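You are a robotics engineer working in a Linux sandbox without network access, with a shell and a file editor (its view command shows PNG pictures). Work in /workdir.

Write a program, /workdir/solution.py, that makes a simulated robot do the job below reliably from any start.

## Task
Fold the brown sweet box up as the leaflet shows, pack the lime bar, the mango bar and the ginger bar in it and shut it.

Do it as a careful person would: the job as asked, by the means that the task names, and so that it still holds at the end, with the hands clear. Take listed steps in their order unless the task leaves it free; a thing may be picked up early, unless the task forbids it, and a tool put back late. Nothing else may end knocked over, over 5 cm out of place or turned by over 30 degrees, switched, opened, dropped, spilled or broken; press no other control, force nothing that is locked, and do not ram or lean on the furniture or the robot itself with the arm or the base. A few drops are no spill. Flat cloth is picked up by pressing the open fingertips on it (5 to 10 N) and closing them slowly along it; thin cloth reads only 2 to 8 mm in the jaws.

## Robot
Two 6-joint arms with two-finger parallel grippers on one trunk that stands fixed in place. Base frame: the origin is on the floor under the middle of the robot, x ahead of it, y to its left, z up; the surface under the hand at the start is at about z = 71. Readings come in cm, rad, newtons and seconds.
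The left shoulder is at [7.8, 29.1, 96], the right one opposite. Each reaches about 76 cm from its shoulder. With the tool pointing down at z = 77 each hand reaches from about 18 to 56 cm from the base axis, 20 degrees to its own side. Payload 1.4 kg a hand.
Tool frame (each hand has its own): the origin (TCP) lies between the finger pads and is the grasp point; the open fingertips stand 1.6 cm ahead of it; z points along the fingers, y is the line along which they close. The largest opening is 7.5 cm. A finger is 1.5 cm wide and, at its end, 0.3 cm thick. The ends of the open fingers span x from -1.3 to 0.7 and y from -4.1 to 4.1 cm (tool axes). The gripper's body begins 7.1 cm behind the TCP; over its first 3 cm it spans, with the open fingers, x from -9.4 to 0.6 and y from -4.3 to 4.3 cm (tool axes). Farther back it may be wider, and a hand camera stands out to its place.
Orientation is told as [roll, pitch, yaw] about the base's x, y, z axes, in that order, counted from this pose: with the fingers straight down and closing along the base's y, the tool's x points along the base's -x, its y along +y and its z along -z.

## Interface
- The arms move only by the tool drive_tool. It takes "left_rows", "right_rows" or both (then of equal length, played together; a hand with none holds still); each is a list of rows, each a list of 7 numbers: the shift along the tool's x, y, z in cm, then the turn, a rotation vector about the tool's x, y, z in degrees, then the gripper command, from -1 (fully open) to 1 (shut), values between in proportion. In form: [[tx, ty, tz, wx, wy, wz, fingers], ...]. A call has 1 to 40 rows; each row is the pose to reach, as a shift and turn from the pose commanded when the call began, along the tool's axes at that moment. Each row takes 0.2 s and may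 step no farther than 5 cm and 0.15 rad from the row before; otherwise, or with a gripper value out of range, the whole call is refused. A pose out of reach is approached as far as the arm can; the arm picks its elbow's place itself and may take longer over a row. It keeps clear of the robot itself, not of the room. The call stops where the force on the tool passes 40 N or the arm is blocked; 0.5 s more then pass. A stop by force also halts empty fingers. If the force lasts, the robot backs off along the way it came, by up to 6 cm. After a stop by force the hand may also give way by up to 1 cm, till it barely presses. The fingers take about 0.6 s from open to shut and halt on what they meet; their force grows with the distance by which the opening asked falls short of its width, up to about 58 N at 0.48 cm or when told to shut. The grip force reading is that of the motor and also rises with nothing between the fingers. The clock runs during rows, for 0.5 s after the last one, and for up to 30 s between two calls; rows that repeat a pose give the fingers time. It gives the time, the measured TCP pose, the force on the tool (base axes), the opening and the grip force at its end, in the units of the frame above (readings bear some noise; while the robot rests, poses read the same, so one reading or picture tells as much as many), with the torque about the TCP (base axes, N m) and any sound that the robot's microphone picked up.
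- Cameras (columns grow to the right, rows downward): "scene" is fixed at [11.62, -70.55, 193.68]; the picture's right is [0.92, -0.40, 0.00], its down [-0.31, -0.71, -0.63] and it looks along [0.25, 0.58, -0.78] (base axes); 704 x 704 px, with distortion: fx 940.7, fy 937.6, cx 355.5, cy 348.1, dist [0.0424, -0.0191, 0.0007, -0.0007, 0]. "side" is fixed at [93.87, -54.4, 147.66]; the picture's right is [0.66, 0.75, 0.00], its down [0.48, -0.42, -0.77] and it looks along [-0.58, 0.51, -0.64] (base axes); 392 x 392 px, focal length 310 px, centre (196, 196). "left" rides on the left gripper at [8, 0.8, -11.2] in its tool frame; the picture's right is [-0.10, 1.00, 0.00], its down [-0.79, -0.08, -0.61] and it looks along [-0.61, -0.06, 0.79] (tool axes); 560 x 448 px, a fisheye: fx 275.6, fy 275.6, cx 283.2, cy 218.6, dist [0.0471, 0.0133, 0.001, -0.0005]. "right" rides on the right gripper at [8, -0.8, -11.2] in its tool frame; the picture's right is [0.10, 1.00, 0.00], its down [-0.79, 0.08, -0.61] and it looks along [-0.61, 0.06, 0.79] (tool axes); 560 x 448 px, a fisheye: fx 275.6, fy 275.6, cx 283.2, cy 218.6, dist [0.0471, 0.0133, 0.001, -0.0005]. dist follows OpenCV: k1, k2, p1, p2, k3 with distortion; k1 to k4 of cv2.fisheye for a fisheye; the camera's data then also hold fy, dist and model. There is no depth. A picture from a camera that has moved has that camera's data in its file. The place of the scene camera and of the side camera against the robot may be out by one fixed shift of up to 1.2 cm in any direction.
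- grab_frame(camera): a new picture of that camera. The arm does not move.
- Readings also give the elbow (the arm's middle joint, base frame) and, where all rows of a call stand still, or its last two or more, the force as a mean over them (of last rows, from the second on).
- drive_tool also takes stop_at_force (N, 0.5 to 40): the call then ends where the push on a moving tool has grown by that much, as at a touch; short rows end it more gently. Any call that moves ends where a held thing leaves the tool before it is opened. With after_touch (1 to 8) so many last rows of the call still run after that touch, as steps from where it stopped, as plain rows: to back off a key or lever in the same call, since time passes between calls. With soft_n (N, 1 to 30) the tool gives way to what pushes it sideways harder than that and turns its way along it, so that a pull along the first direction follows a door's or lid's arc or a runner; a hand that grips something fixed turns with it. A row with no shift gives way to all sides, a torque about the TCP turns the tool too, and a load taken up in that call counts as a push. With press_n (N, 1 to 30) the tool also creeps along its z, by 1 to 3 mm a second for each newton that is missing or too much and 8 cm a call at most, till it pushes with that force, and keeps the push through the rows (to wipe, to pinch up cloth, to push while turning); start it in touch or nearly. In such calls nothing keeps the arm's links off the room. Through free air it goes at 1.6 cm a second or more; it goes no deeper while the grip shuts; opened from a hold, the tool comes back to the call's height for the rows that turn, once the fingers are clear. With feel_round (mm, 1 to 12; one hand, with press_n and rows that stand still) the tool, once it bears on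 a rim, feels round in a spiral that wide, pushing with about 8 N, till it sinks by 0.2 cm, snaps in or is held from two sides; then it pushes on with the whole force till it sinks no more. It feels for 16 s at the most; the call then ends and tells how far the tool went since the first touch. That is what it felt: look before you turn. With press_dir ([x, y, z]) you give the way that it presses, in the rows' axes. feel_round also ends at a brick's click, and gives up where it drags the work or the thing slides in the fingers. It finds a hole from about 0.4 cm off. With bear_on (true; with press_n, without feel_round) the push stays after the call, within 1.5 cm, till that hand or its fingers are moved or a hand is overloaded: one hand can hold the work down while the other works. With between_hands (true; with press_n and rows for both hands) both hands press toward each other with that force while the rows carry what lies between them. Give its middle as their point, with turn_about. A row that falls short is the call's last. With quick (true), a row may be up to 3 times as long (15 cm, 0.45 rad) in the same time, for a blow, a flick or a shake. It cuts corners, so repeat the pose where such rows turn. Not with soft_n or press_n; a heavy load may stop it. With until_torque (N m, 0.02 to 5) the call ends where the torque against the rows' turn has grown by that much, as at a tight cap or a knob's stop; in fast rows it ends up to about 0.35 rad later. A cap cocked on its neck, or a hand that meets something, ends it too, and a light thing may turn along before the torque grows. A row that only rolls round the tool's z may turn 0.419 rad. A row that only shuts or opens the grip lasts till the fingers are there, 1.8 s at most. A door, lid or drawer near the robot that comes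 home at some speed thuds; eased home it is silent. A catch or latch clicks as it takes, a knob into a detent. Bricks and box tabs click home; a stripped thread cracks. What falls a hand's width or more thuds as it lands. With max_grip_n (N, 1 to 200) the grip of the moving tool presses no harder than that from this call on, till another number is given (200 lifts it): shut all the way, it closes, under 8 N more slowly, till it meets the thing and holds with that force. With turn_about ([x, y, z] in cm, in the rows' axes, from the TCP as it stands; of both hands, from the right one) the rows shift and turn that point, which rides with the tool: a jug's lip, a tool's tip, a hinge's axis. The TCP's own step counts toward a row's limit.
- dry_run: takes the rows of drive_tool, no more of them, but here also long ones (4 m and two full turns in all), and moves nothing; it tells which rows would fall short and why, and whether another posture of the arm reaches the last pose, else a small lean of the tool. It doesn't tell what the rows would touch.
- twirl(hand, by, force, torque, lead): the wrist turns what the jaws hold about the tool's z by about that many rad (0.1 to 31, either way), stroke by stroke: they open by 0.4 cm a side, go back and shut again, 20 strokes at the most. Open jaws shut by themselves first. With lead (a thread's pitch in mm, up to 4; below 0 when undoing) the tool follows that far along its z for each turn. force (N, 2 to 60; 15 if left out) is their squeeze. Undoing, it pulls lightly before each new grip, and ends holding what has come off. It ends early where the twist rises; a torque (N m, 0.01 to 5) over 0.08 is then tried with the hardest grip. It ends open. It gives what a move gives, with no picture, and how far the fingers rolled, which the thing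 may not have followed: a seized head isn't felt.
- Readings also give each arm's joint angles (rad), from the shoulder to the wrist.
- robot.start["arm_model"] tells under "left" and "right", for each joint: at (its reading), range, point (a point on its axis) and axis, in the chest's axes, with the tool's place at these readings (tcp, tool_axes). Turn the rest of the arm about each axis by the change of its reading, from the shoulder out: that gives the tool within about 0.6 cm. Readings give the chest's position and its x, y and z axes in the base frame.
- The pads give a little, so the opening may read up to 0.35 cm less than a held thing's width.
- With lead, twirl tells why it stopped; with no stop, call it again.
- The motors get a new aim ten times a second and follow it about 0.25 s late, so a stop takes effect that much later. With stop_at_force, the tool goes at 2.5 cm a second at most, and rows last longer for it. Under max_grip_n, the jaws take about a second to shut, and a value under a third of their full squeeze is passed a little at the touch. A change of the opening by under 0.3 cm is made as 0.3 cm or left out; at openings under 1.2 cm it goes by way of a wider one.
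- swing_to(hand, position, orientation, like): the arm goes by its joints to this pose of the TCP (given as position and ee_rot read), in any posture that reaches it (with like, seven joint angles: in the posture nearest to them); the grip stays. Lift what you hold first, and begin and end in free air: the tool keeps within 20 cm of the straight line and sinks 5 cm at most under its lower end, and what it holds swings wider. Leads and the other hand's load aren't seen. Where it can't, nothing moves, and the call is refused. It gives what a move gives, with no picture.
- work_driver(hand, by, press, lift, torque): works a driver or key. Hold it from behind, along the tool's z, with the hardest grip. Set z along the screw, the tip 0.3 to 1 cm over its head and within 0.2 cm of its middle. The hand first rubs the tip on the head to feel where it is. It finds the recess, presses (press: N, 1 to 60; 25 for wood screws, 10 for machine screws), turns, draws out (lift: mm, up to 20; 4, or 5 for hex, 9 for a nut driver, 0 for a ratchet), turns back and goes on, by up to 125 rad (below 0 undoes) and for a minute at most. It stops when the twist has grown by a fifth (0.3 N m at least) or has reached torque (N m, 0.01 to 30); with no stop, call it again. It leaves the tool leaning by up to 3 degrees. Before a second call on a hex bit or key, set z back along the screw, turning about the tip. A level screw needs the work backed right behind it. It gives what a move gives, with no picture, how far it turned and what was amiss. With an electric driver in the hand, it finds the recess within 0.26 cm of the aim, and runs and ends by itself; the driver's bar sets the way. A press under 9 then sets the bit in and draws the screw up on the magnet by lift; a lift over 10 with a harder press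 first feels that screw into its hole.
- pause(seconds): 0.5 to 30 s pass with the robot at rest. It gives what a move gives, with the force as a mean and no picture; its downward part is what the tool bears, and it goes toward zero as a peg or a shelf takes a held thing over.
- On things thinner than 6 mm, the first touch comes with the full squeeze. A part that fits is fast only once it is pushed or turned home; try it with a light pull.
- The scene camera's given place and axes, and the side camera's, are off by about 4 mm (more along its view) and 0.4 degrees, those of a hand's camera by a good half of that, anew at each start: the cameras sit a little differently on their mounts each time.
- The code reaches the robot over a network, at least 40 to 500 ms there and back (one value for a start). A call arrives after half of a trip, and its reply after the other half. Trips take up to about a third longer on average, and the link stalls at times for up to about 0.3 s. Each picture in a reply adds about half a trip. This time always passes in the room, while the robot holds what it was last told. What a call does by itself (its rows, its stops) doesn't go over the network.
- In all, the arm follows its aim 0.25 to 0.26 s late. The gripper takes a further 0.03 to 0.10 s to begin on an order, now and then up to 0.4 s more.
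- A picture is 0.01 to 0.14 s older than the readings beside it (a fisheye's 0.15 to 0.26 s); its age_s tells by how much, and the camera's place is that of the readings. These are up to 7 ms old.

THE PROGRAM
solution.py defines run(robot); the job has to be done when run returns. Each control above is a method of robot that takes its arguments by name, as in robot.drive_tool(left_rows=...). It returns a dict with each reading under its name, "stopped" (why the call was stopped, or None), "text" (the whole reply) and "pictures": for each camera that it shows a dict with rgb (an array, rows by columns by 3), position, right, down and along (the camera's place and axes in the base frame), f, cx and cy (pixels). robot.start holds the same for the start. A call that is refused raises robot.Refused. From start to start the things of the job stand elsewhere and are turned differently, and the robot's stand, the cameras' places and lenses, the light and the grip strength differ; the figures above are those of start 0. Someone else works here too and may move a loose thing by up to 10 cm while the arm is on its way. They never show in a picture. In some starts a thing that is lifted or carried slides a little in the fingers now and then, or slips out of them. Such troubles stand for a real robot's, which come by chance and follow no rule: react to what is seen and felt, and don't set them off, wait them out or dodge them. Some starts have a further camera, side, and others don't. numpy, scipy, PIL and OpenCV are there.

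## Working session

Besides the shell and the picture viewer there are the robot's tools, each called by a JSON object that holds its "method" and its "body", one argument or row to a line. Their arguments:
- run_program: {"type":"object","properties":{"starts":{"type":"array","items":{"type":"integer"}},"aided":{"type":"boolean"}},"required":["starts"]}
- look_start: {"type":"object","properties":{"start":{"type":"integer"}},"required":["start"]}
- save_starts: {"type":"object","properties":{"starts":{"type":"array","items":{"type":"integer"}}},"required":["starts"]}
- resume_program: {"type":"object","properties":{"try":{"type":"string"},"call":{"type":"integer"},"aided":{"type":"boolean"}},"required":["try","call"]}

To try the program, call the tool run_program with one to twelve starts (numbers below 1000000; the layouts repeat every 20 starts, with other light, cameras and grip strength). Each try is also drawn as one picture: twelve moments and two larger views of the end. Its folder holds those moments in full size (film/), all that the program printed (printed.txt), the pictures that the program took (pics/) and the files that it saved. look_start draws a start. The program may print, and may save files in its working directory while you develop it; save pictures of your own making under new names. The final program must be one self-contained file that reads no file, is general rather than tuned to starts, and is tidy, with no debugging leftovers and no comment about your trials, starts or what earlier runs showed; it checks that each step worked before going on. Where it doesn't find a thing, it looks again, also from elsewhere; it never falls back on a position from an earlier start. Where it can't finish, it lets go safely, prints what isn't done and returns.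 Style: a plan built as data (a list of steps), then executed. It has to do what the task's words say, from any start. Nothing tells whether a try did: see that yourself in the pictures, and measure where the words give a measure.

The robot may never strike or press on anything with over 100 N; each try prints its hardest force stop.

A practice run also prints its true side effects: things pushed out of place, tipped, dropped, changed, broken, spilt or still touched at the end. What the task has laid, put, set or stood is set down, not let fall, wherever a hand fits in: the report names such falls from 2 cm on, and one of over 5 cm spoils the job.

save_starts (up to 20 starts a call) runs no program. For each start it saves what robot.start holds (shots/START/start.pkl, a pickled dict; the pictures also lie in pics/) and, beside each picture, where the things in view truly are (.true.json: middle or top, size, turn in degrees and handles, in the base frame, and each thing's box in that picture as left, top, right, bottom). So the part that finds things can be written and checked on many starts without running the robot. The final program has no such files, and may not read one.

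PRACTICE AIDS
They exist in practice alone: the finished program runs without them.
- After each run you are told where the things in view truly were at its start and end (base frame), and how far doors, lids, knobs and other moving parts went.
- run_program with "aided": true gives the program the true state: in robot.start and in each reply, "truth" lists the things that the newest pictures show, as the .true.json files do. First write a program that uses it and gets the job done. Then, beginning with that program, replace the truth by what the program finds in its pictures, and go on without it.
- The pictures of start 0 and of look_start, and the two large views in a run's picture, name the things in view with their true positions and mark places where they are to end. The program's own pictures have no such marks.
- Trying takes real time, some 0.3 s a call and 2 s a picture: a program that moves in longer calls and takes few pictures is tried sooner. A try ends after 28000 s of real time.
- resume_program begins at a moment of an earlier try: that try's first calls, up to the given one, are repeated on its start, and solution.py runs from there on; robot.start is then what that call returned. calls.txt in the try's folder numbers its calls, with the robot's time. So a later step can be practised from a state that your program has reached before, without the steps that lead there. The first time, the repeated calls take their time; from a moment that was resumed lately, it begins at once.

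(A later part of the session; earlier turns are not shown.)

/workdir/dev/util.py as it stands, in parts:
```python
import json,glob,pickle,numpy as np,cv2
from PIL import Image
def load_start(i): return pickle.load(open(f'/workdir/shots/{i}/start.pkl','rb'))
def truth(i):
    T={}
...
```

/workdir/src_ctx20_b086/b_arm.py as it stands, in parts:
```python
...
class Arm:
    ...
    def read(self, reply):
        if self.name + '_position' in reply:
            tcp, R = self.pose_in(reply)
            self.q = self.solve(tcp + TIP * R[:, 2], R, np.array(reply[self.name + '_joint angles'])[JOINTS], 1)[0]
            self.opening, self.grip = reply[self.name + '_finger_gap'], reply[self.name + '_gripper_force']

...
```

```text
truly, at the end (base frame, cm): brown sweet box middle [42.3, 12.2, 73.1], turned -7.0 degrees; lime bar middle [46.8, 12.1, 74.1], turned -97.0 degrees; brown sweet box inside top [42.3, 12.3, 73.3], turned -7.0 degrees; mango bar middle [42.7, 12.3, 74.1], turned -95.0 degrees; ginger bar middle [37.9, 13.4, 74.1], turned -96.0 degrees; wooden tray middle [28.0, -41.5, 74.1], turned 0.0 degrees; brown sweet box left back ear middle [37.7, 19.6, 75.5], turned to 89.6 degrees (shut 90.0, open 0.0); brown sweet box back wall middle [43.2, 19.4, 75.5], turned to 87.5 degrees (shut 90.0, open 0.0); brown sweet box left lid wing middle [34.9, 13.6, 75.8], turned to 95.1 degrees (shut 90.0, open 0.0); brown sweet box left side middle [34.2, 13.2, 75.5], turned to 89.6 degrees (shut 90.0, open 0.0); brown sweet box lid middle [42.4, 12.9, 77.6], turned to 94.7 degrees (shut 90.0, open 0.0); brown sweet box right back ear middle [48.6, 18.3, 75.5], turned to 89.6 degrees (shut 90.0, open 0.0); brown sweet box left front ear middle [36.3, 6.0, 75.5], turned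 to 89.6 degrees (shut 90.0, open 0.0); brown sweet box right lid wing middle [49.8, 11.7, 75.8], turned to 95.1 degrees (shut 90.0, open 0.0); brown sweet box wall top middle [41.5, 5.4, 77.9], turned to 81.9 degrees (shut 90.0, open 0.0); brown sweet box lid flap middle [41.6, 6.2, 75.4], turned to 84.8 degrees (shut 90.0, open 0.0)
truly, parts that move: brown sweet box left side turns from 90 (shut) to 0 (open) degrees: -0 at the start, -0 to 147.6 on the way, 89.6 at the end; brown sweet box left front ear turns from 90 (shut) to 0 (open) degrees: -0 at the start, -31.4 to 144.1 on the way, 89.6 at the end; brown sweet box left back ear turns from 90 (shut) to 0 (open) degrees: 0 at the start, -31.3 to 147.5 on the way, 89.6 at the end; brown sweet box front wall turns from 90 (shut) to 0 (open) degrees: -0 at the start, -0.2 to 90.7 on the way, 89.5 at the end; brown sweet box back wall turns from 90 (shut) to 0 (open) degrees: -0 at the start, -9.2 to 90.6 on the way, 87.5 at the end; brown sweet box wall top turns from 90 (shut) to 0 (open) degrees: -0 at the start, -0.4 to 83.8 on the way, 81.9 at the end; brown sweet box inner wall turns from 90 (shut) to 0 (open) degrees: 0 at the start, 0 to 136.6 on the way, 97.3 at the end; brown sweet box left lid wing turns from 90 (shut) to 0 (open) degrees: 0 at the start, 0 to 161.7 on the way, 95.1 at the end
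Done: find the blank
Done: fold the left side up
Done: press the left side over
Done: start the crease of the inner wall
Done: fold the right side up
Done: press the right side over
Done: look with the right hand
Done: fold the left back ear in
Done: fold the right back ear in
Done: fold the left front ear in
Done: fold the right front ear in
Done: crease the inner wall
Done: crease the front wall
Done: fold the front wall up
Done: stand the right side upright
Done: roll the front wall into its slots
Done: fold the right wing in
Done: fold the left wing in
Done: fold the flap of the lid in
Done: crease the back wall
Done: fold the back wall up
Done: pack the lime bar
Done: pack the mango bar
Done: pack the ginger bar
Done: shut the box

start 74: the program ran to its end; ended at 2777 s after 1214 calls; force stops 2, the hardest at 40 N; side effects: none; picture: runs/086_start74/film.png
truly, at the start (base frame, cm): brown sweet box middle [47.3, 15.4, 73.1], turned 10.0 degrees; lime bar middle [42.4, -11.0, 74.7], turned -91.0 degrees; brown sweet box inside top [47.3, 15.5, 73.3], turned 10.0 degrees; mango bar middle [50.4, -11.2, 74.7], turned -91.0 degrees; ginger bar middle [58.4, -11.3, 74.7], turned -91.0 degrees; brown sweet box left side middle [36.9, 13.6, 73.1], turned to -0.0 degrees (shut 90.0, open 0.0); brown sweet box left front ear middle [38.6, 4.0, 73.1], turned to -0.0 degrees (shut 90.0, open 0.0); brown sweet box left back ear middle [35.4, 22.9, 73.1], turned to 0.0 degrees (shut 90.0, open 0.0); sweets board middle [50.4, -11.2, 73.4], turned -91.0 degrees; brown sweet box front wall middle [48.9, 6.0, 73.1], turned to -0.0 degrees (shut 90.0, open 0.0); brown sweet box wall top middle [49.4, 3.3, 73.1], turned to -0.0 degrees (shut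 90.0, open 0.0); brown sweet box back wall middle [45.7, 24.7, 73.1], turned to -0.0 degrees (shut 90.0, open 0.0); brown sweet box inner wall middle [49.8, 0.7, 73.1], turned to 0.0 degrees (shut 90.0, open 0.0); brown sweet box left lid wing middle [34.8, 32.3, 73.1], turned to 0.0 degrees (shut 90.0, open 0.0); brown sweet box lid middle [44.2, 33.6, 73.1], turned to 0.0 degrees (shut 90.0, open 0.0); brown sweet box right side middle [57.7, 17.1, 73.1], turned to -0.0 degrees (shut 90.0, open 0.0)
truly, at the end (base frame, cm): brown sweet box middle [41.5, 9.6, 73.1], turned -11.0 degrees; lime bar middle [46.4, 9.0, 74.1], turned -100.0 degrees; brown sweet box inside top [41.6, 9.8, 73.3], turned -11.0 degrees; ginger bar middle [37.3, 11.2, 74.1], turned -101.0 degrees; wooden tray middle [28.0, -41.5, 74.1], turned 0.0 degrees; brown sweet box left back ear middle [37.4, 17.4, 75.5], turned to 89.4 degrees (shut 90.0, open 0.0); brown sweet box back wall middle [42.9, 16.8, 75.5], turned to 87.6 degrees (shut 90.0, open 0.0); brown sweet box left lid wing middle [34.2, 11.5, 75.9], turned to 95.4 degrees (shut 90.0, open 0.0); brown sweet box left side middle [33.5, 11.2, 75.5], turned to 89.6 degrees (shut 90.0, open 0.0); brown sweet box lid middle [41.7, 10.3, 77.7], turned to 94.1 degrees (shut 90.0, open 0.0); brown sweet box right back ear middle [48.2, 15.3, 75.5], turned to 90.9 degrees (shut 90.0, open 0.0); brown sweet box left front ear middle [35.1, 3.9, 75.5], turned to 89.6 degrees (shut 90.0, open 0.0); brown sweet box right lid wing middle [49.0, 8.7, 75.9], turned to 96.6 degrees (shut 90.0, open 0.0); brown sweet box wall top middle [40.2, 2.9, 77.9], turned to 82.4 degrees (shut 90.0, open 0.0); sweets board middle [50.4, -11.2, 73.4], turned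 -91.0 degrees; brown sweet box lid flap middle [40.4, 3.7, 75.5], turned to 85.6 degrees (shut 90.0, open 0.0)
truly, parts that move: brown sweet box left side turns from 90 (shut) to 0 (open) degrees: -0 at the start, -0 to 152.6 on the way, 89.6 at the end; brown sweet box left front ear turns from 90 (shut) to 0 (open) degrees: -0 at the start, -51.2 to 145.4 on the way, 89.6 at the end; brown sweet box left back ear turns from 90 (shut) to 0 (open) degrees: 0 at the start, -51.1 to 145.4 on the way, 89.4 at the end; brown sweet box front wall turns from 90 (shut) to 0 (open) degrees: -0 at the start, -0.1 to 90.7 on the way, 89.4 at the end; brown sweet box wall top turns from 90 (shut) to 0 (open) degrees: -0 at the start, -0 to 84.5 on the way, 82.4 at the end; brown sweet box back wall turns from 90 (shut) to 0 (open) degrees: -0 at the start, -5.3 to 90.6 on the way, 87.6 at the end; brown sweet box inner wall turns from 90 (shut) to 0 (open) degrees: 0 at the start, 0 to 141 on the way, 96.6 at the end; brown sweet box left lid wing turns from 90 (shut) to 0 (open) degrees: 0 at the start, 0 to 161.7 on the way, 95.4 at the end
Done: find the blank
Done: fold the left side up
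Done: press the left side over
Done: start the crease of the inner wall
Done: fold the right side up
Done: press the right side over
Done: look with the right hand
Done: fold the left back ear in
fold the right back ear in: the right back ear does not stay folded
Done: fold the right back ear in
Done: fold the left front ear in
Done: fold the right front ear in
Done: crease the inner wall
Done: crease the front wall
Done: fold the front wall up
Done: stand the right side upright
Done: roll the front wall into its slots
Done: fold the right wing in
Done: fold the left wing in
Done: fold the flap of the lid in
Done: crease the back wall
Done: fold the back wall up
Done: pack the lime bar
Done: pack the mango bar
Done: pack the ginger bar
Done: shut the box

start 75: the program ran to its end; ended at 2511 s after 1279 calls; force stops 2, the hardest at 40 N; side effects: none; picture: runs/086_start75/film.png
truly, at the start (base frame, cm): brown sweet box middle [47.9, 16.3, 73.1], turned -13.0 degrees; lime bar middle [40.5, -10.7, 74.7], turned -93.0 degrees; brown sweet box inside top [48.0, 16.4, 73.3], turned -13.0 degrees; mango bar middle [48.5, -11.1, 74.7], turned -93.0 degrees; ginger bar middle [56.5, -11.5, 74.7], turned -93.0 degrees; brown sweet box left side middle [37.7, 18.6, 73.1], turned to -0.0 degrees (shut 90.0, open 0.0); brown sweet box left back ear middle [39.8, 27.9, 73.1], turned to 0.0 degrees (shut 90.0, open 0.0); brown sweet box left front ear middle [35.5, 9.1, 73.1], turned to -0.0 degrees (shut 90.0, open 0.0); wooden tray middle [28.0, -41.5, 74.1], turned 0.0 degrees; brown sweet box back wall middle [50.1, 25.5, 73.1], turned to -0.0 degrees (shut 90.0, open 0.0); brown sweet box front wall middle [45.8, 7.0, 73.1], turned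 to -0.0 degrees (shut 90.0, open 0.0); brown sweet box left lid wing middle [42.9, 36.7, 73.1], turned to 0.0 degrees (shut 90.0, open 0.0); brown sweet box wall top middle [45.2, 4.4, 73.1], turned to -0.0 degrees (shut 90.0, open 0.0); brown sweet box inner wall middle [44.6, 1.8, 73.1], turned to 0.0 degrees (shut 90.0, open 0.0); brown sweet box lid middle [52.1, 34.3, 73.1], turned to 0.0 degrees (shut 90.0, open 0.0); brown sweet box right side middle [58.2, 13.9, 73.1], turned to -0.0 degrees (shut 90.0, open 0.0)
truly, at the end (base frame, cm): brown sweet box middle [43.5, 10.0, 73.1], turned -11.0 degrees; lime bar middle [48.4, 9.4, 74.1], turned -101.0 degrees; brown sweet box inside top [43.5, 10.1, 73.3], turned -11.0 degrees; mango bar middle [43.7, 10.4, 74.1], turned -99.0 degrees; ginger bar middle [39.2, 11.2, 74.1], turned -101.0 degrees; wooden tray middle [28.0, -41.5, 74.1], turned 0.0 degrees; brown sweet box left back ear middle [39.4, 17.8, 75.5], turned to 89.4 degrees (shut 90.0, open 0.0); brown sweet box back wall middle [44.9, 17.1, 75.5], turned to 87.5 degrees (shut 90.0, open 0.0); brown sweet box left lid wing middle [36.2, 11.9, 75.8], turned to 93.8 degrees (shut 90.0, open 0.0); brown sweet box left side middle [35.5, 11.6, 75.5], turned to 89.6 degrees (shut 90.0, open 0.0); brown sweet box lid middle [43.6, 10.7, 77.6], turned to 94.7 degrees (shut 90.0, open 0.0); brown sweet box right back ear middle [50.2, 15.6, 75.5], turned to 89.6 degrees (shut 90.0, open 0.0); sweets board middle [48.5, -11.1, 73.4], turned -93.0 degrees; brown sweet box left front ear middle [37.0, 4.3, 75.5], turned to 89.6 degrees (shut 90.0, open 0.0); brown sweet box right lid wing middle [51.0, 9.0, 75.8], turned to 94.9 degrees (shut 90.0, open 0.0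); brown sweet box wall top middle [42.2, 3.2, 77.9], turned to 80.4 degrees (shut 90.0, open 0.0)
truly, parts that move: brown sweet box left side turns from 90 (shut) to 0 (open) degrees: -0 at the start, -0 to 150.8 on the way, 89.6 at the end; brown sweet box left back ear turns from 90 (shut) to 0 (open) degrees: 0 at the start, -37.6 to 146.2 on the way, 89.4 at the end; brown sweet box left front ear turns from 90 (shut) to 0 (open) degrees: -0 at the start, -37.1 to 146.3 on the way, 89.6 at the end; brown sweet box back wall turns from 90 (shut) to 0 (open) degrees: -0 at the start, -0.3 to 90.6 on the way, 87.5 at the end; brown sweet box front wall turns from 90 (shut) to 0 (open) degrees: -0 at the start, -0.1 to 90.7 on the way, 89.5 at the end; brown sweet box left lid wing turns from 90 (shut) to 0 (open) degrees: 0 at the start, 0 to 160.5 on the way, 93.8 at the end; brown sweet box wall top turns from 90 (shut) to 0 (open) degrees: -0 at the start, -0.4 to 82.4 on the way, 80.4 at the end; brown sweet box inner wall turns from 90 (shut) to 0 (open) degrees: 0 at the start, 0 to 143.9 on the way, 98.6 at the end
Done: find the blank
Done: fold the left side up
Done: press the left side over
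Done: start the crease of the inner wall
Done: fold the right side up
Done: press the right side over
Done: look with the right hand
Done: fold the left back ear in
Done: fold the right back ear in
Done: fold the left front ear in
Done: fold the right front ear in
Done: crease the inner wall
Done: crease the front wall
fold the front wall up: the front wall does not stay up
Done: fold the front wall up
Done: stand the right side upright
Done: roll the front wall into its slots
Done: fold the right wing in
Done: fold the left wing in
Done: fold the flap of the lid in
Done: crease the back wall
Done: fold the back wall up
Done: pack the lime bar
Done: pack the mango bar
Done: pack the ginger bar
Done: shut the box
```

```bash
cd /workdir && cat > dev/t65.py <<'EOF'
import glob,numpy as np,cv2
from PIL import Image
def tile(f,label,s=330,box=None):
    im=np.array(Image.open(f).convert('RGB'))
    if box: im=im[box[1]:box[3],box[0]:box[2]]
    h,w=im.shape[:2]; im=cv2.resize(im,(s,int(s*h/w)),interpolation=cv2.INTER_AREA)
    im=(255*np.clip(im/np.percentile(im,99.5),0,1)**0.8).astype(np.uint8)
    cv2.putText(im,label,(3,14),0,0.5,(255,255,0),1); return im
ends,packs=[],[]
for s in range(64,76):
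    d=f'/workdir/runs/086_start{s}'
    fs=sorted(glob.glob(d+'/pics/*_right.png'),key=lambda f:int(f.split('/')[-1].split('_')[0]))
    def score(f):
        r,g,b=cv2.split(cv2.GaussianBlur(np.array(Image.open(f).convert('RGB')).astype(np.float32),(0,0),1)+5); u,v=np.log(r/g),np.log(g/b)
        return min(((u<-0.25)&(v>0.5)).sum(),((u>0.85)&(v<0.6)).sum(),((u>0.4)&(u<0.9)&(v>1.1)).sum())
    f=[f for f in fs[-22:] if score(f)>900][-1]
    packs.append(tile(f,f'{s} '+f.split('/')[-1]))
    last=sorted(glob.glob(d+'/pics/*t.png'),key=lambda f:int(f.split('/')[-1].split('_')[0]))[-1]
    ends.append(tile(last,f'{s} '+last.split('/')[-1]))
for ims,o in ((packs,'a'),(ends,'b')):
    Image.fromarray(np.vstack([np.hstack(ims[k:k+4]) for k in range(0,12,4)])).save(f'/workdir/v/{o}.png')
EOF
python3 dev/t65.py
```

```text
Traceback (most recent call last):
  File "/workdir/dev/t65.py", line 16, in <module>
    f=[f for f in fs[-22:] if score(f)>900][-1]
      ~~~~~~~~~~~~~~~~~~~~~~~~~~~~~~~~~~~~~^^^^
IndexError: list index out of range
```

View /workdir/v/a.png

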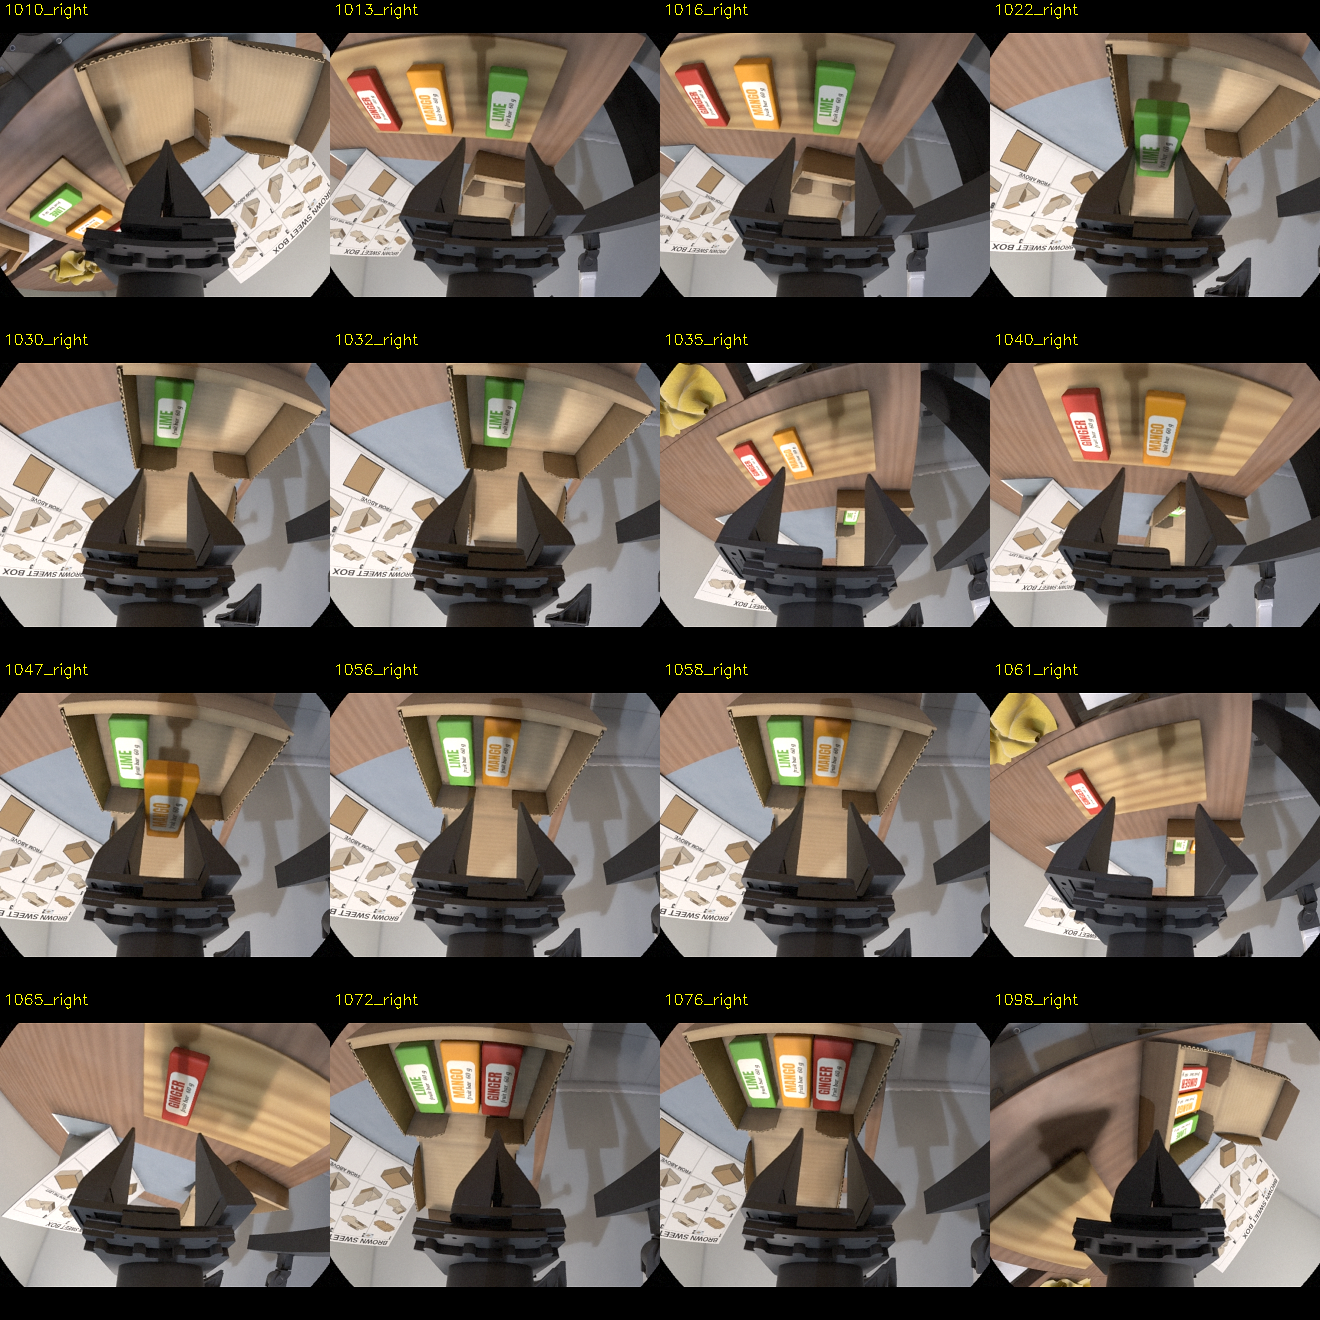

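View /workdir/v/b.png

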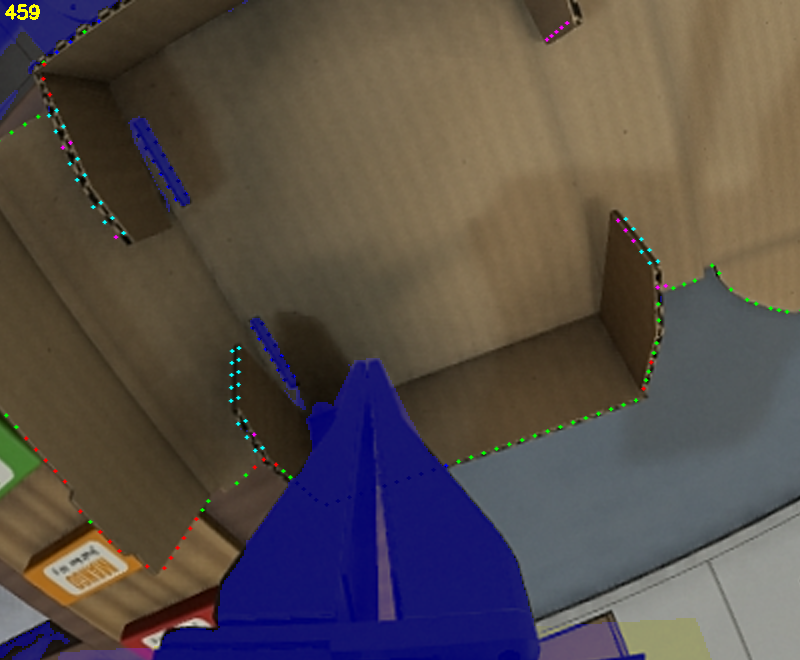

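```bash
cd /workdir && rm -f v/a.png v/b.png && python3 - <<'EOF'
s=open('dev/t65.py').read()
s=s.replace("f=[f for f in fs[-22:] if score(f)>900][-1]",
"import json\n    def over_box(f):\n        j=json.load(open(f[:-3]+'json')); return -5<j['position'][1]<8 and 30<j['position'][0]<42 and j['down'][1]>0.4 and j['position'][2]<93\n    f=max([f for f in fs[-45:] if over_box(f)] or fs[-45:],key=lambda f:(score(f)>300,int(f.split('/')[-1].split('_')[0]) if over_box(f) else score(f)))")
open('dev/t65.py','w').write(s)
EOF
python3 dev/t65.py && ls -la v/a.png v/b.png
```

```text
-rw-r--r-- 1 agent agent 1519286 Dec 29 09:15 v/a.png
-rw-r--r-- 1 agent agent 1583139 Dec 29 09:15 v/b.png
```

View /workdir/v/a.png

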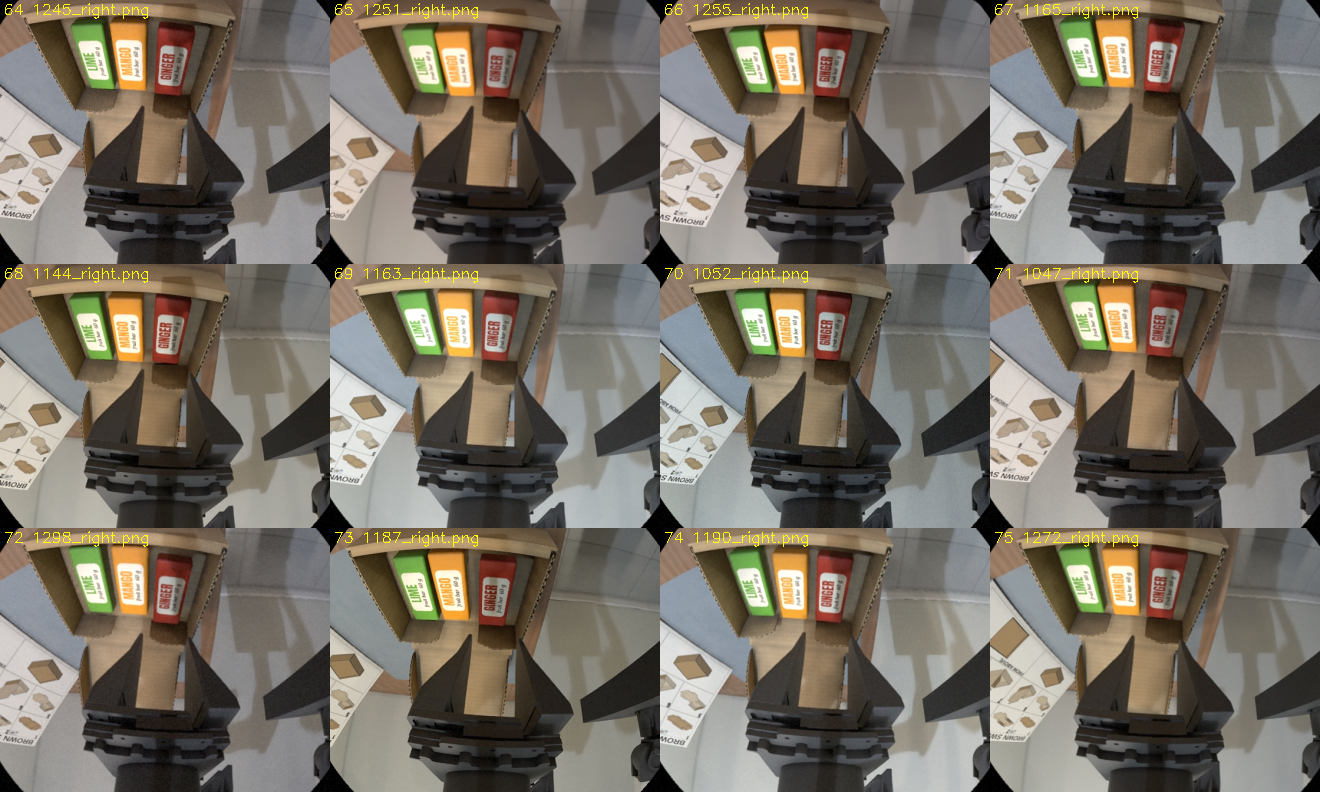

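View /workdir/v/b.png

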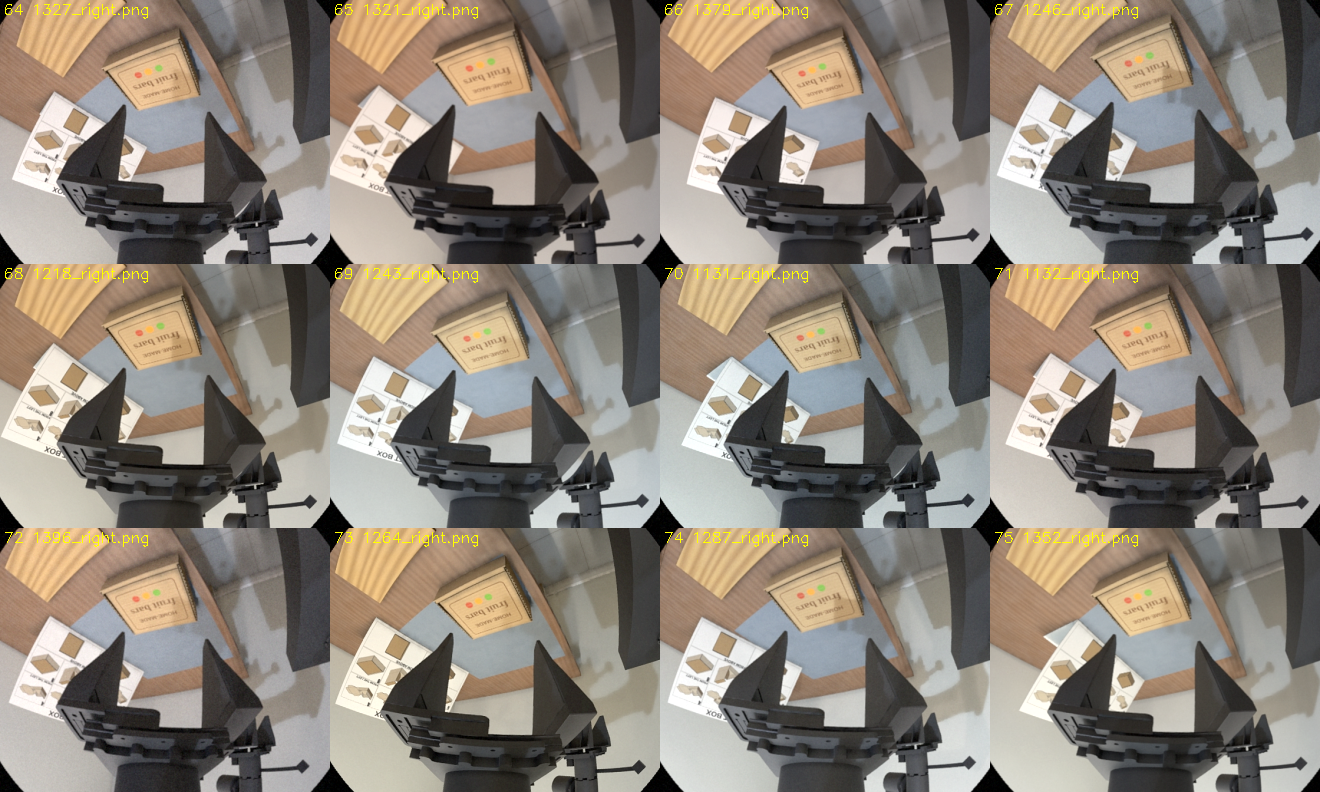

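```bash
cd /workdir && cmp solution.py final_086.py && echo same; python3 dev/sheet.py 086_start72 right -i=-45:-15 -s 260 -n 5 -r 60; d=$(ls -d */086_start72 086_start72 2>/dev/null | head -1); echo $d; grep -n -i -E "ginger|reach|again|not in" $d/printed.txt | head -40
```

```text
same
30
runs/086_start72
24:pack the ginger bar: the ginger bar is not in the box
25:pack the ginger bar: the right hand cannot reach the ginger bar
26:Done: pack the ginger bar
```

View /workdir/v/a.png

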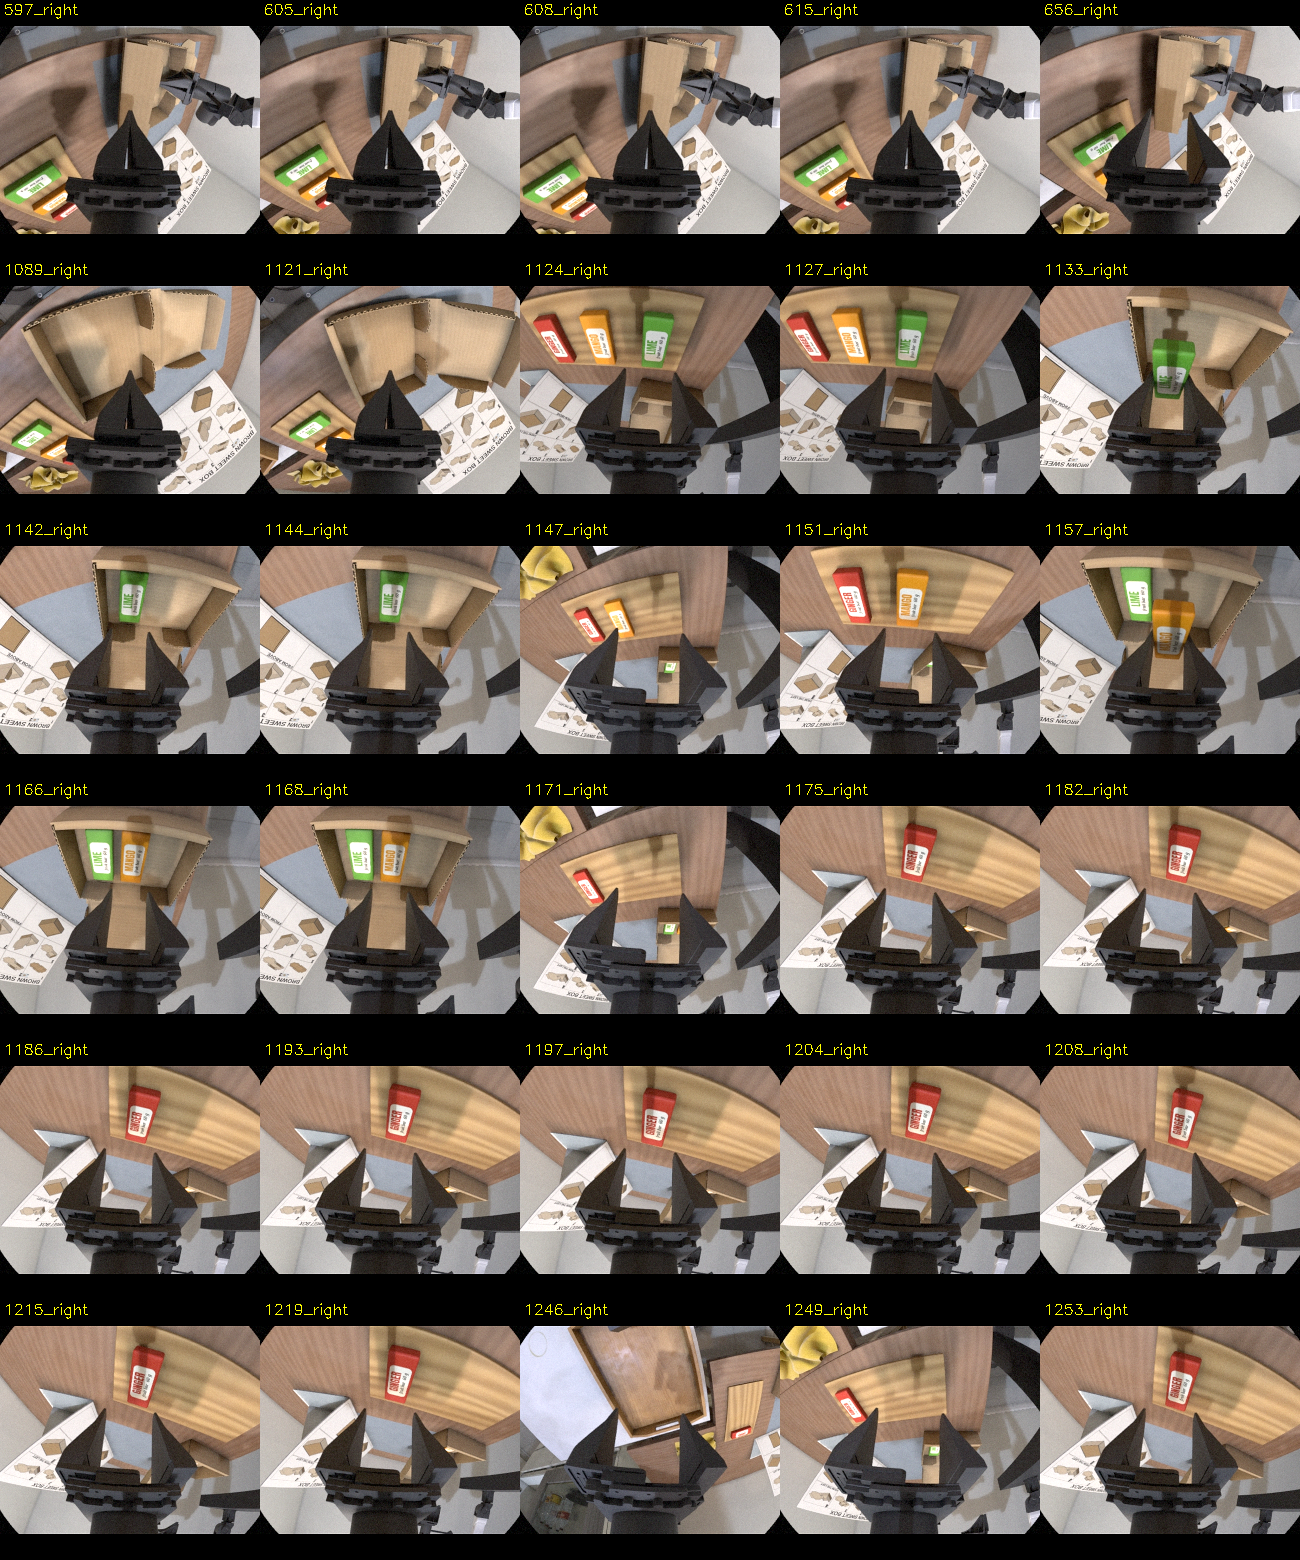

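```bash
cd /workdir && cat runs/086_start72/printed.txt | tail -20; ls runs/086_start72; tail -120 runs/086_start72/calls.txt | cut -c1-200 | head -90
```

```text
Done: fold the left back ear in
Done: fold the right back ear in
Done: fold the left front ear in
Done: fold the right front ear in
Done: crease the inner wall
Done: crease the front wall
Done: fold the front wall up
Done: stand the right side upright
Done: roll the front wall into its slots
Done: fold the right wing in
Done: fold the left wing in
Done: fold the flap of the lid in
Done: crease the back wall
Done: fold the back wall up
Done: pack the lime bar
Done: pack the mango bar
pack the ginger bar: the ginger bar is not in the box
pack the ginger bar: the right hand cannot reach the ginger bar
Done: pack the ginger bar
Done: shut the box
calls.txt
film
film.png
pics
printed.txt
solution.py
1203 2334.5 s pause
1204 2334.7 s grab_frame
1205 2341.1 s drive_tool
1206 2342.3 s drive_tool
1207 2343.4 s pause
1208 2343.6 s grab_frame
1209 2346.3 s drive_tool
1210 2347.5 s pause
1211 2347.6 s grab_frame
1212 2351.0 s drive_tool
1213 2355.0 s drive_tool
1214 2356.7 s drive_tool
1215 2360.3 s drive_tool
1216 2361.5 s pause
1217 2361.6 s grab_frame
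1218 2363.0 s drive_tool
1219 2364.7 s drive_tool
1220 2367.0 s drive_tool
1221 2368.6 s drive_tool
1222 2371.1 s drive_tool
1223 2372.2 s pause
1224 2372.4 s grab_frame
1225 2378.6 s drive_tool
1226 2380.1 s drive_tool
1227 2381.1 s drive_tool
1228 2382.3 s pause
1229 2382.4 s grab_frame
1230 2385.1 s drive_tool
1231 2388.9 s drive_tool
1232 2390.0 s pause
1233 2390.1 s grab_frame
1234 2392.4 s drive_tool
1235 2398.9 s drive_tool
1236 2400.2 s drive_tool
1237 2401.4 s drive_tool
1238 2402.7 s drive_tool
1239 2403.7 s drive_tool
1240 2405.2 s drive_tool
1241 2406.2 s drive_tool
1242 2407.3 s drive_tool
1243 2408.4 s drive_tool
1244 2411.7 s drive_tool
1245 2412.8 s pause
1246 2412.9 s grab_frame
1247 2416.6 s drive_tool
1248 2418.0 s drive_tool
1249 2419.3 s drive_tool
1250 2420.3 s drive_tool
1251 2421.4 s drive_tool
1252 2422.5 s drive_tool
1253 2424.0 s drive_tool
1254 2425.1 s drive_tool
1255 2426.2 s drive_tool
1256 2427.2 s drive_tool
1257 2428.3 s drive_tool
1258 2429.3 s drive_tool
1259 2430.3 s drive_tool
1260 2431.4 s drive_tool
1261 2432.5 s drive_tool
1262 2433.9 s drive_tool
1263 2435.0 s drive_tool
1264 2436.0 s drive_tool
1265 2437.1 s drive_tool
1266 2438.1 s drive_tool
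1267 2439.4 s drive_tool
1268 2440.4 s drive_tool
1269 2441.5 s drive_tool
1270 2442.5 s drive_tool
1271 2443.8 s drive_tool
1272 2444.9 s drive_tool
1273 2446.0 s drive_tool
1274 2447.1 s drive_tool
1275 2448.1 s drive_tool
1276 2449.4 s drive_tool
1277 2450.4 s drive_tool
1278 2451.5 s drive_tool
1279 2452.6 s drive_tool
1280 2453.8 s drive_tool
1281 2454.9 s drive_tool
1282 2455.9 s drive_tool
1283 2457.0 s drive_tool
1284 2458.1 s drive_tool
1285 2459.1 s drive_tool
1286 2460.6 s drive_tool
1287 2461.6 s drive_tool
1288 2462.7 s drive_tool
1289 2463.7 s drive_tool
1290 2464.8 s drive_tool
1291 2466.7 s drive_tool
1292 2467.9 s drive_tool
```

```bash
cd /workdir && python3 dev/sheet.py 086_start72 right -i=-15: -s 300 -n 5 -r 60; sed -n 1172,1200p runs/086_start72/calls.txt; grep -n "def pack" -A75 solution.py | head -150
```

```text
15
1172 2277.4 s pause
1173 2277.5 s grab_frame
1174 2282.6 s drive_tool
1175 2283.7 s pause
1176 2283.8 s grab_frame
1177 2287.7 s drive_tool
1178 2289.0 s drive_tool
1179 2290.1 s pause
1180 2290.3 s grab_frame
1181 2293.3 s drive_tool
1182 2297.2 s drive_tool
1183 2299.2 s drive_tool
1184 2302.6 s drive_tool
1185 2303.7 s pause
1186 2303.9 s grab_frame
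1187 2306.5 s drive_tool
1188 2307.8 s drive_tool
1189 2308.9 s pause
1190 2309.0 s grab_frame
1191 2312.4 s drive_tool
1192 2313.5 s drive_tool
1193 2314.6 s pause
1194 2314.7 s grab_frame
1195 2316.5 s drive_tool
1196 2318.5 s drive_tool
1197 2323.8 s drive_tool
1198 2327.5 s drive_tool
1199 2328.5 s drive_tool
1200 2329.7 s pause
2061:def pack_bar(rig, name, x):
2062-    """Packs a bar at an x of the box, or farther to the left where the one before needs the room."""
2063-    x = np.clip(min([x] + [other - 4.35 for other in rig.packed]), x - 0.3, x)
2064-    for _ in range(5):
2065-        bar = find_bar(rig, name)
2066-        if is_packed(rig.world, bar):
2067-            rig.packed.append(rig.world.local(bar.middle)[0])
2068-            return
2069-        held = pick_bar(rig, name, bar)
2070-        if held:
2071-            lay_bar(rig, *held, x)
2072-    raise Failed(f'the {name} bar is not in the box')
2073-
2074-
2075-# ---------------------------------------------------------------- shutting the box
2076-
2077-SHUT = {'back wall': 87.5, 'lid': 94, 'lid flap': 86}
2078-AJAR = {'back wall': 85, 'lid': 82, 'lid flap': 93}
2079-LID_CASES = [{'back wall': 52, 'lid': lid, 'lid flap': 58} for lid in (44, 22, 2)] + [AJAR, SHUT]
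2080-# The lid, its flap, how far down the flap the fingertip lies, the jaws' spare width, and the pushes on flap and lid.
2081-TUCKING = [(60, 66, 2.2, 1.2, 0.5, 0), (60, 80, 2.2, 1.2, 1.5, 0), (60, 92, 2.3, 0.9, 2.2, 0), (61, 102, 2.4, 0.6, 2.6, 0),
2082-           (63, 108, 2.6, 0, 2.6, 0.5), (67, 108, 2.6, 0, 2.6, 1), (71, 108, 2.6, 0, 2.6, 1.3), (75, 108, 2.6, 0, 2.6, 1.5),
2083-           (78, 106, 2.6, 0, 2.4, 1.5), (83, 97, 1.5, -1.1, 1.5, 2)]
2084-
2085-
2086-def astride(world, R, lid, flap, radius, spare, push=0.0, press=0.0):
2087-    """One fingertip on the outer face of the lid's flap, and the other one on the lid or over it."""
2088-    point, _, normal = world.spot('lid flap', radius, changed={'back wall': 88, 'lid': lid, 'lid flap': flap})
2089-    closing = R[:, 1] * np.sign(R[2, 1])
2090-    gap = 2.7 / (closing @ world.axes @ (0, sin(17), cos(17))) + spare
2091-    return Way(point - 0.2 * normal + gap / 2 * closing, R, gap, push * world.axes[:, 1] - press * EZ)
2092-
2093-
2094-def lower_lid(rig):
2095-    """The left hand pushes the lid well over, while the right one keeps the box from sliding. Gives both tools' axes."""
2096-    world = rig.world
2097-    arc = [(58, 5, 11.5, 0.6), (72, 8, 10, 1.2), (86, 20, 8, 2.5), (90, 35, 5.8, 3.5), (90, 50, 4.9, 3.8), (90, 60, 4.9, 3.8)]
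2098-
2099-    def strokes(flip, tilt):
2100-        return [[facing(world, flip, y, z, tilt) for y, z in ((-10, 6), (-7.7, 3.5), (-11, 4), (-11, 13), (-5, 6))]]
2101-
2102-    rig.travel('right', plan_front(rig, strokes, 'the front wall')[0][0], over=8)
2103-    fence, = rig.approach('right', lambda: plan_front(rig, strokes, 'the front wall'))
2104-    rig.move('right', fence[1:2], speed=1.0, max_grip_n=10)
2105-    down, lower = rig.approach('left', lambda: plan_lid(rig, arc, OPEN))
2106-    rig.move('left', down, speed=1.5)
2107-    rig.move('left', lower[:-1], speed=1.0)
2108-    rig.guide('left', lower[-1:], 4, speed=0.8)
2109-    rig.guide('left', [behind_lid(world, lower[0].R, OPEN, 89, 60, 9, 2.8)], 3, speed=0.8)
2110-    rig.move('right', fence[2:4], speed=1.5)
2111-    world.stir(0.3, 1)
2112-    world.expect('back wall', 89, 1)
2113-    world.expect('lid', 60, 6)
2114-    rig.look('right')
2115-    return lower[0].R, fence[0].R
2116-
2117-
2118-def tuck_in(rig):
2119-    """The right hand folds the flap in and brings it down behind the front wall, while the left one backs the box up.
2120-
2121-    Tells whether the flap has gone in. The left hand then holds the lid down.
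2122-    """
2123-    world = rig.world
2124-    left_R, right_R = lower_lid(rig)
2125-    left, right = np.zeros((2, 3))
2126-    rig.move('right', [astride(world, right_R, 56, world.angle('lid flap') - 25, 2.2, 1.2)], speed=1.2)
2127-    for *pose, push, press in TUCKING:
2128-        way, backing = astride(world, right_R, *pose, push, press), behind_lid(world, left_R, OPEN, 89, 60, 9, 2.4 - press)
2129-        right = rig.guide('right', [way], 4, right, speed=0.7)
2130-        left = rig.guide('left', [backing.moved(force=backing.force - 0.6 * push * world.axes[:, 1])], 4, left, speed=0.7)
2131-    inside = (rig.arms['right'].pose()[0] - way.tip)[2] < 0.9
2132-    if inside:
2133-        rig.guide('left', [behind_lid(world, left_R, OPEN, 88, 82, 9, 3)], 2, speed=0.7)
2134-    here = Way(*rig.arms['right'].pose(), way.gap)
2135-    rig.move('right', [here.moved(-height * here.R[:, 2]) for height in (1, 5)], speed=1.0)
2136-    world.stir(0.4, 1.5)
```

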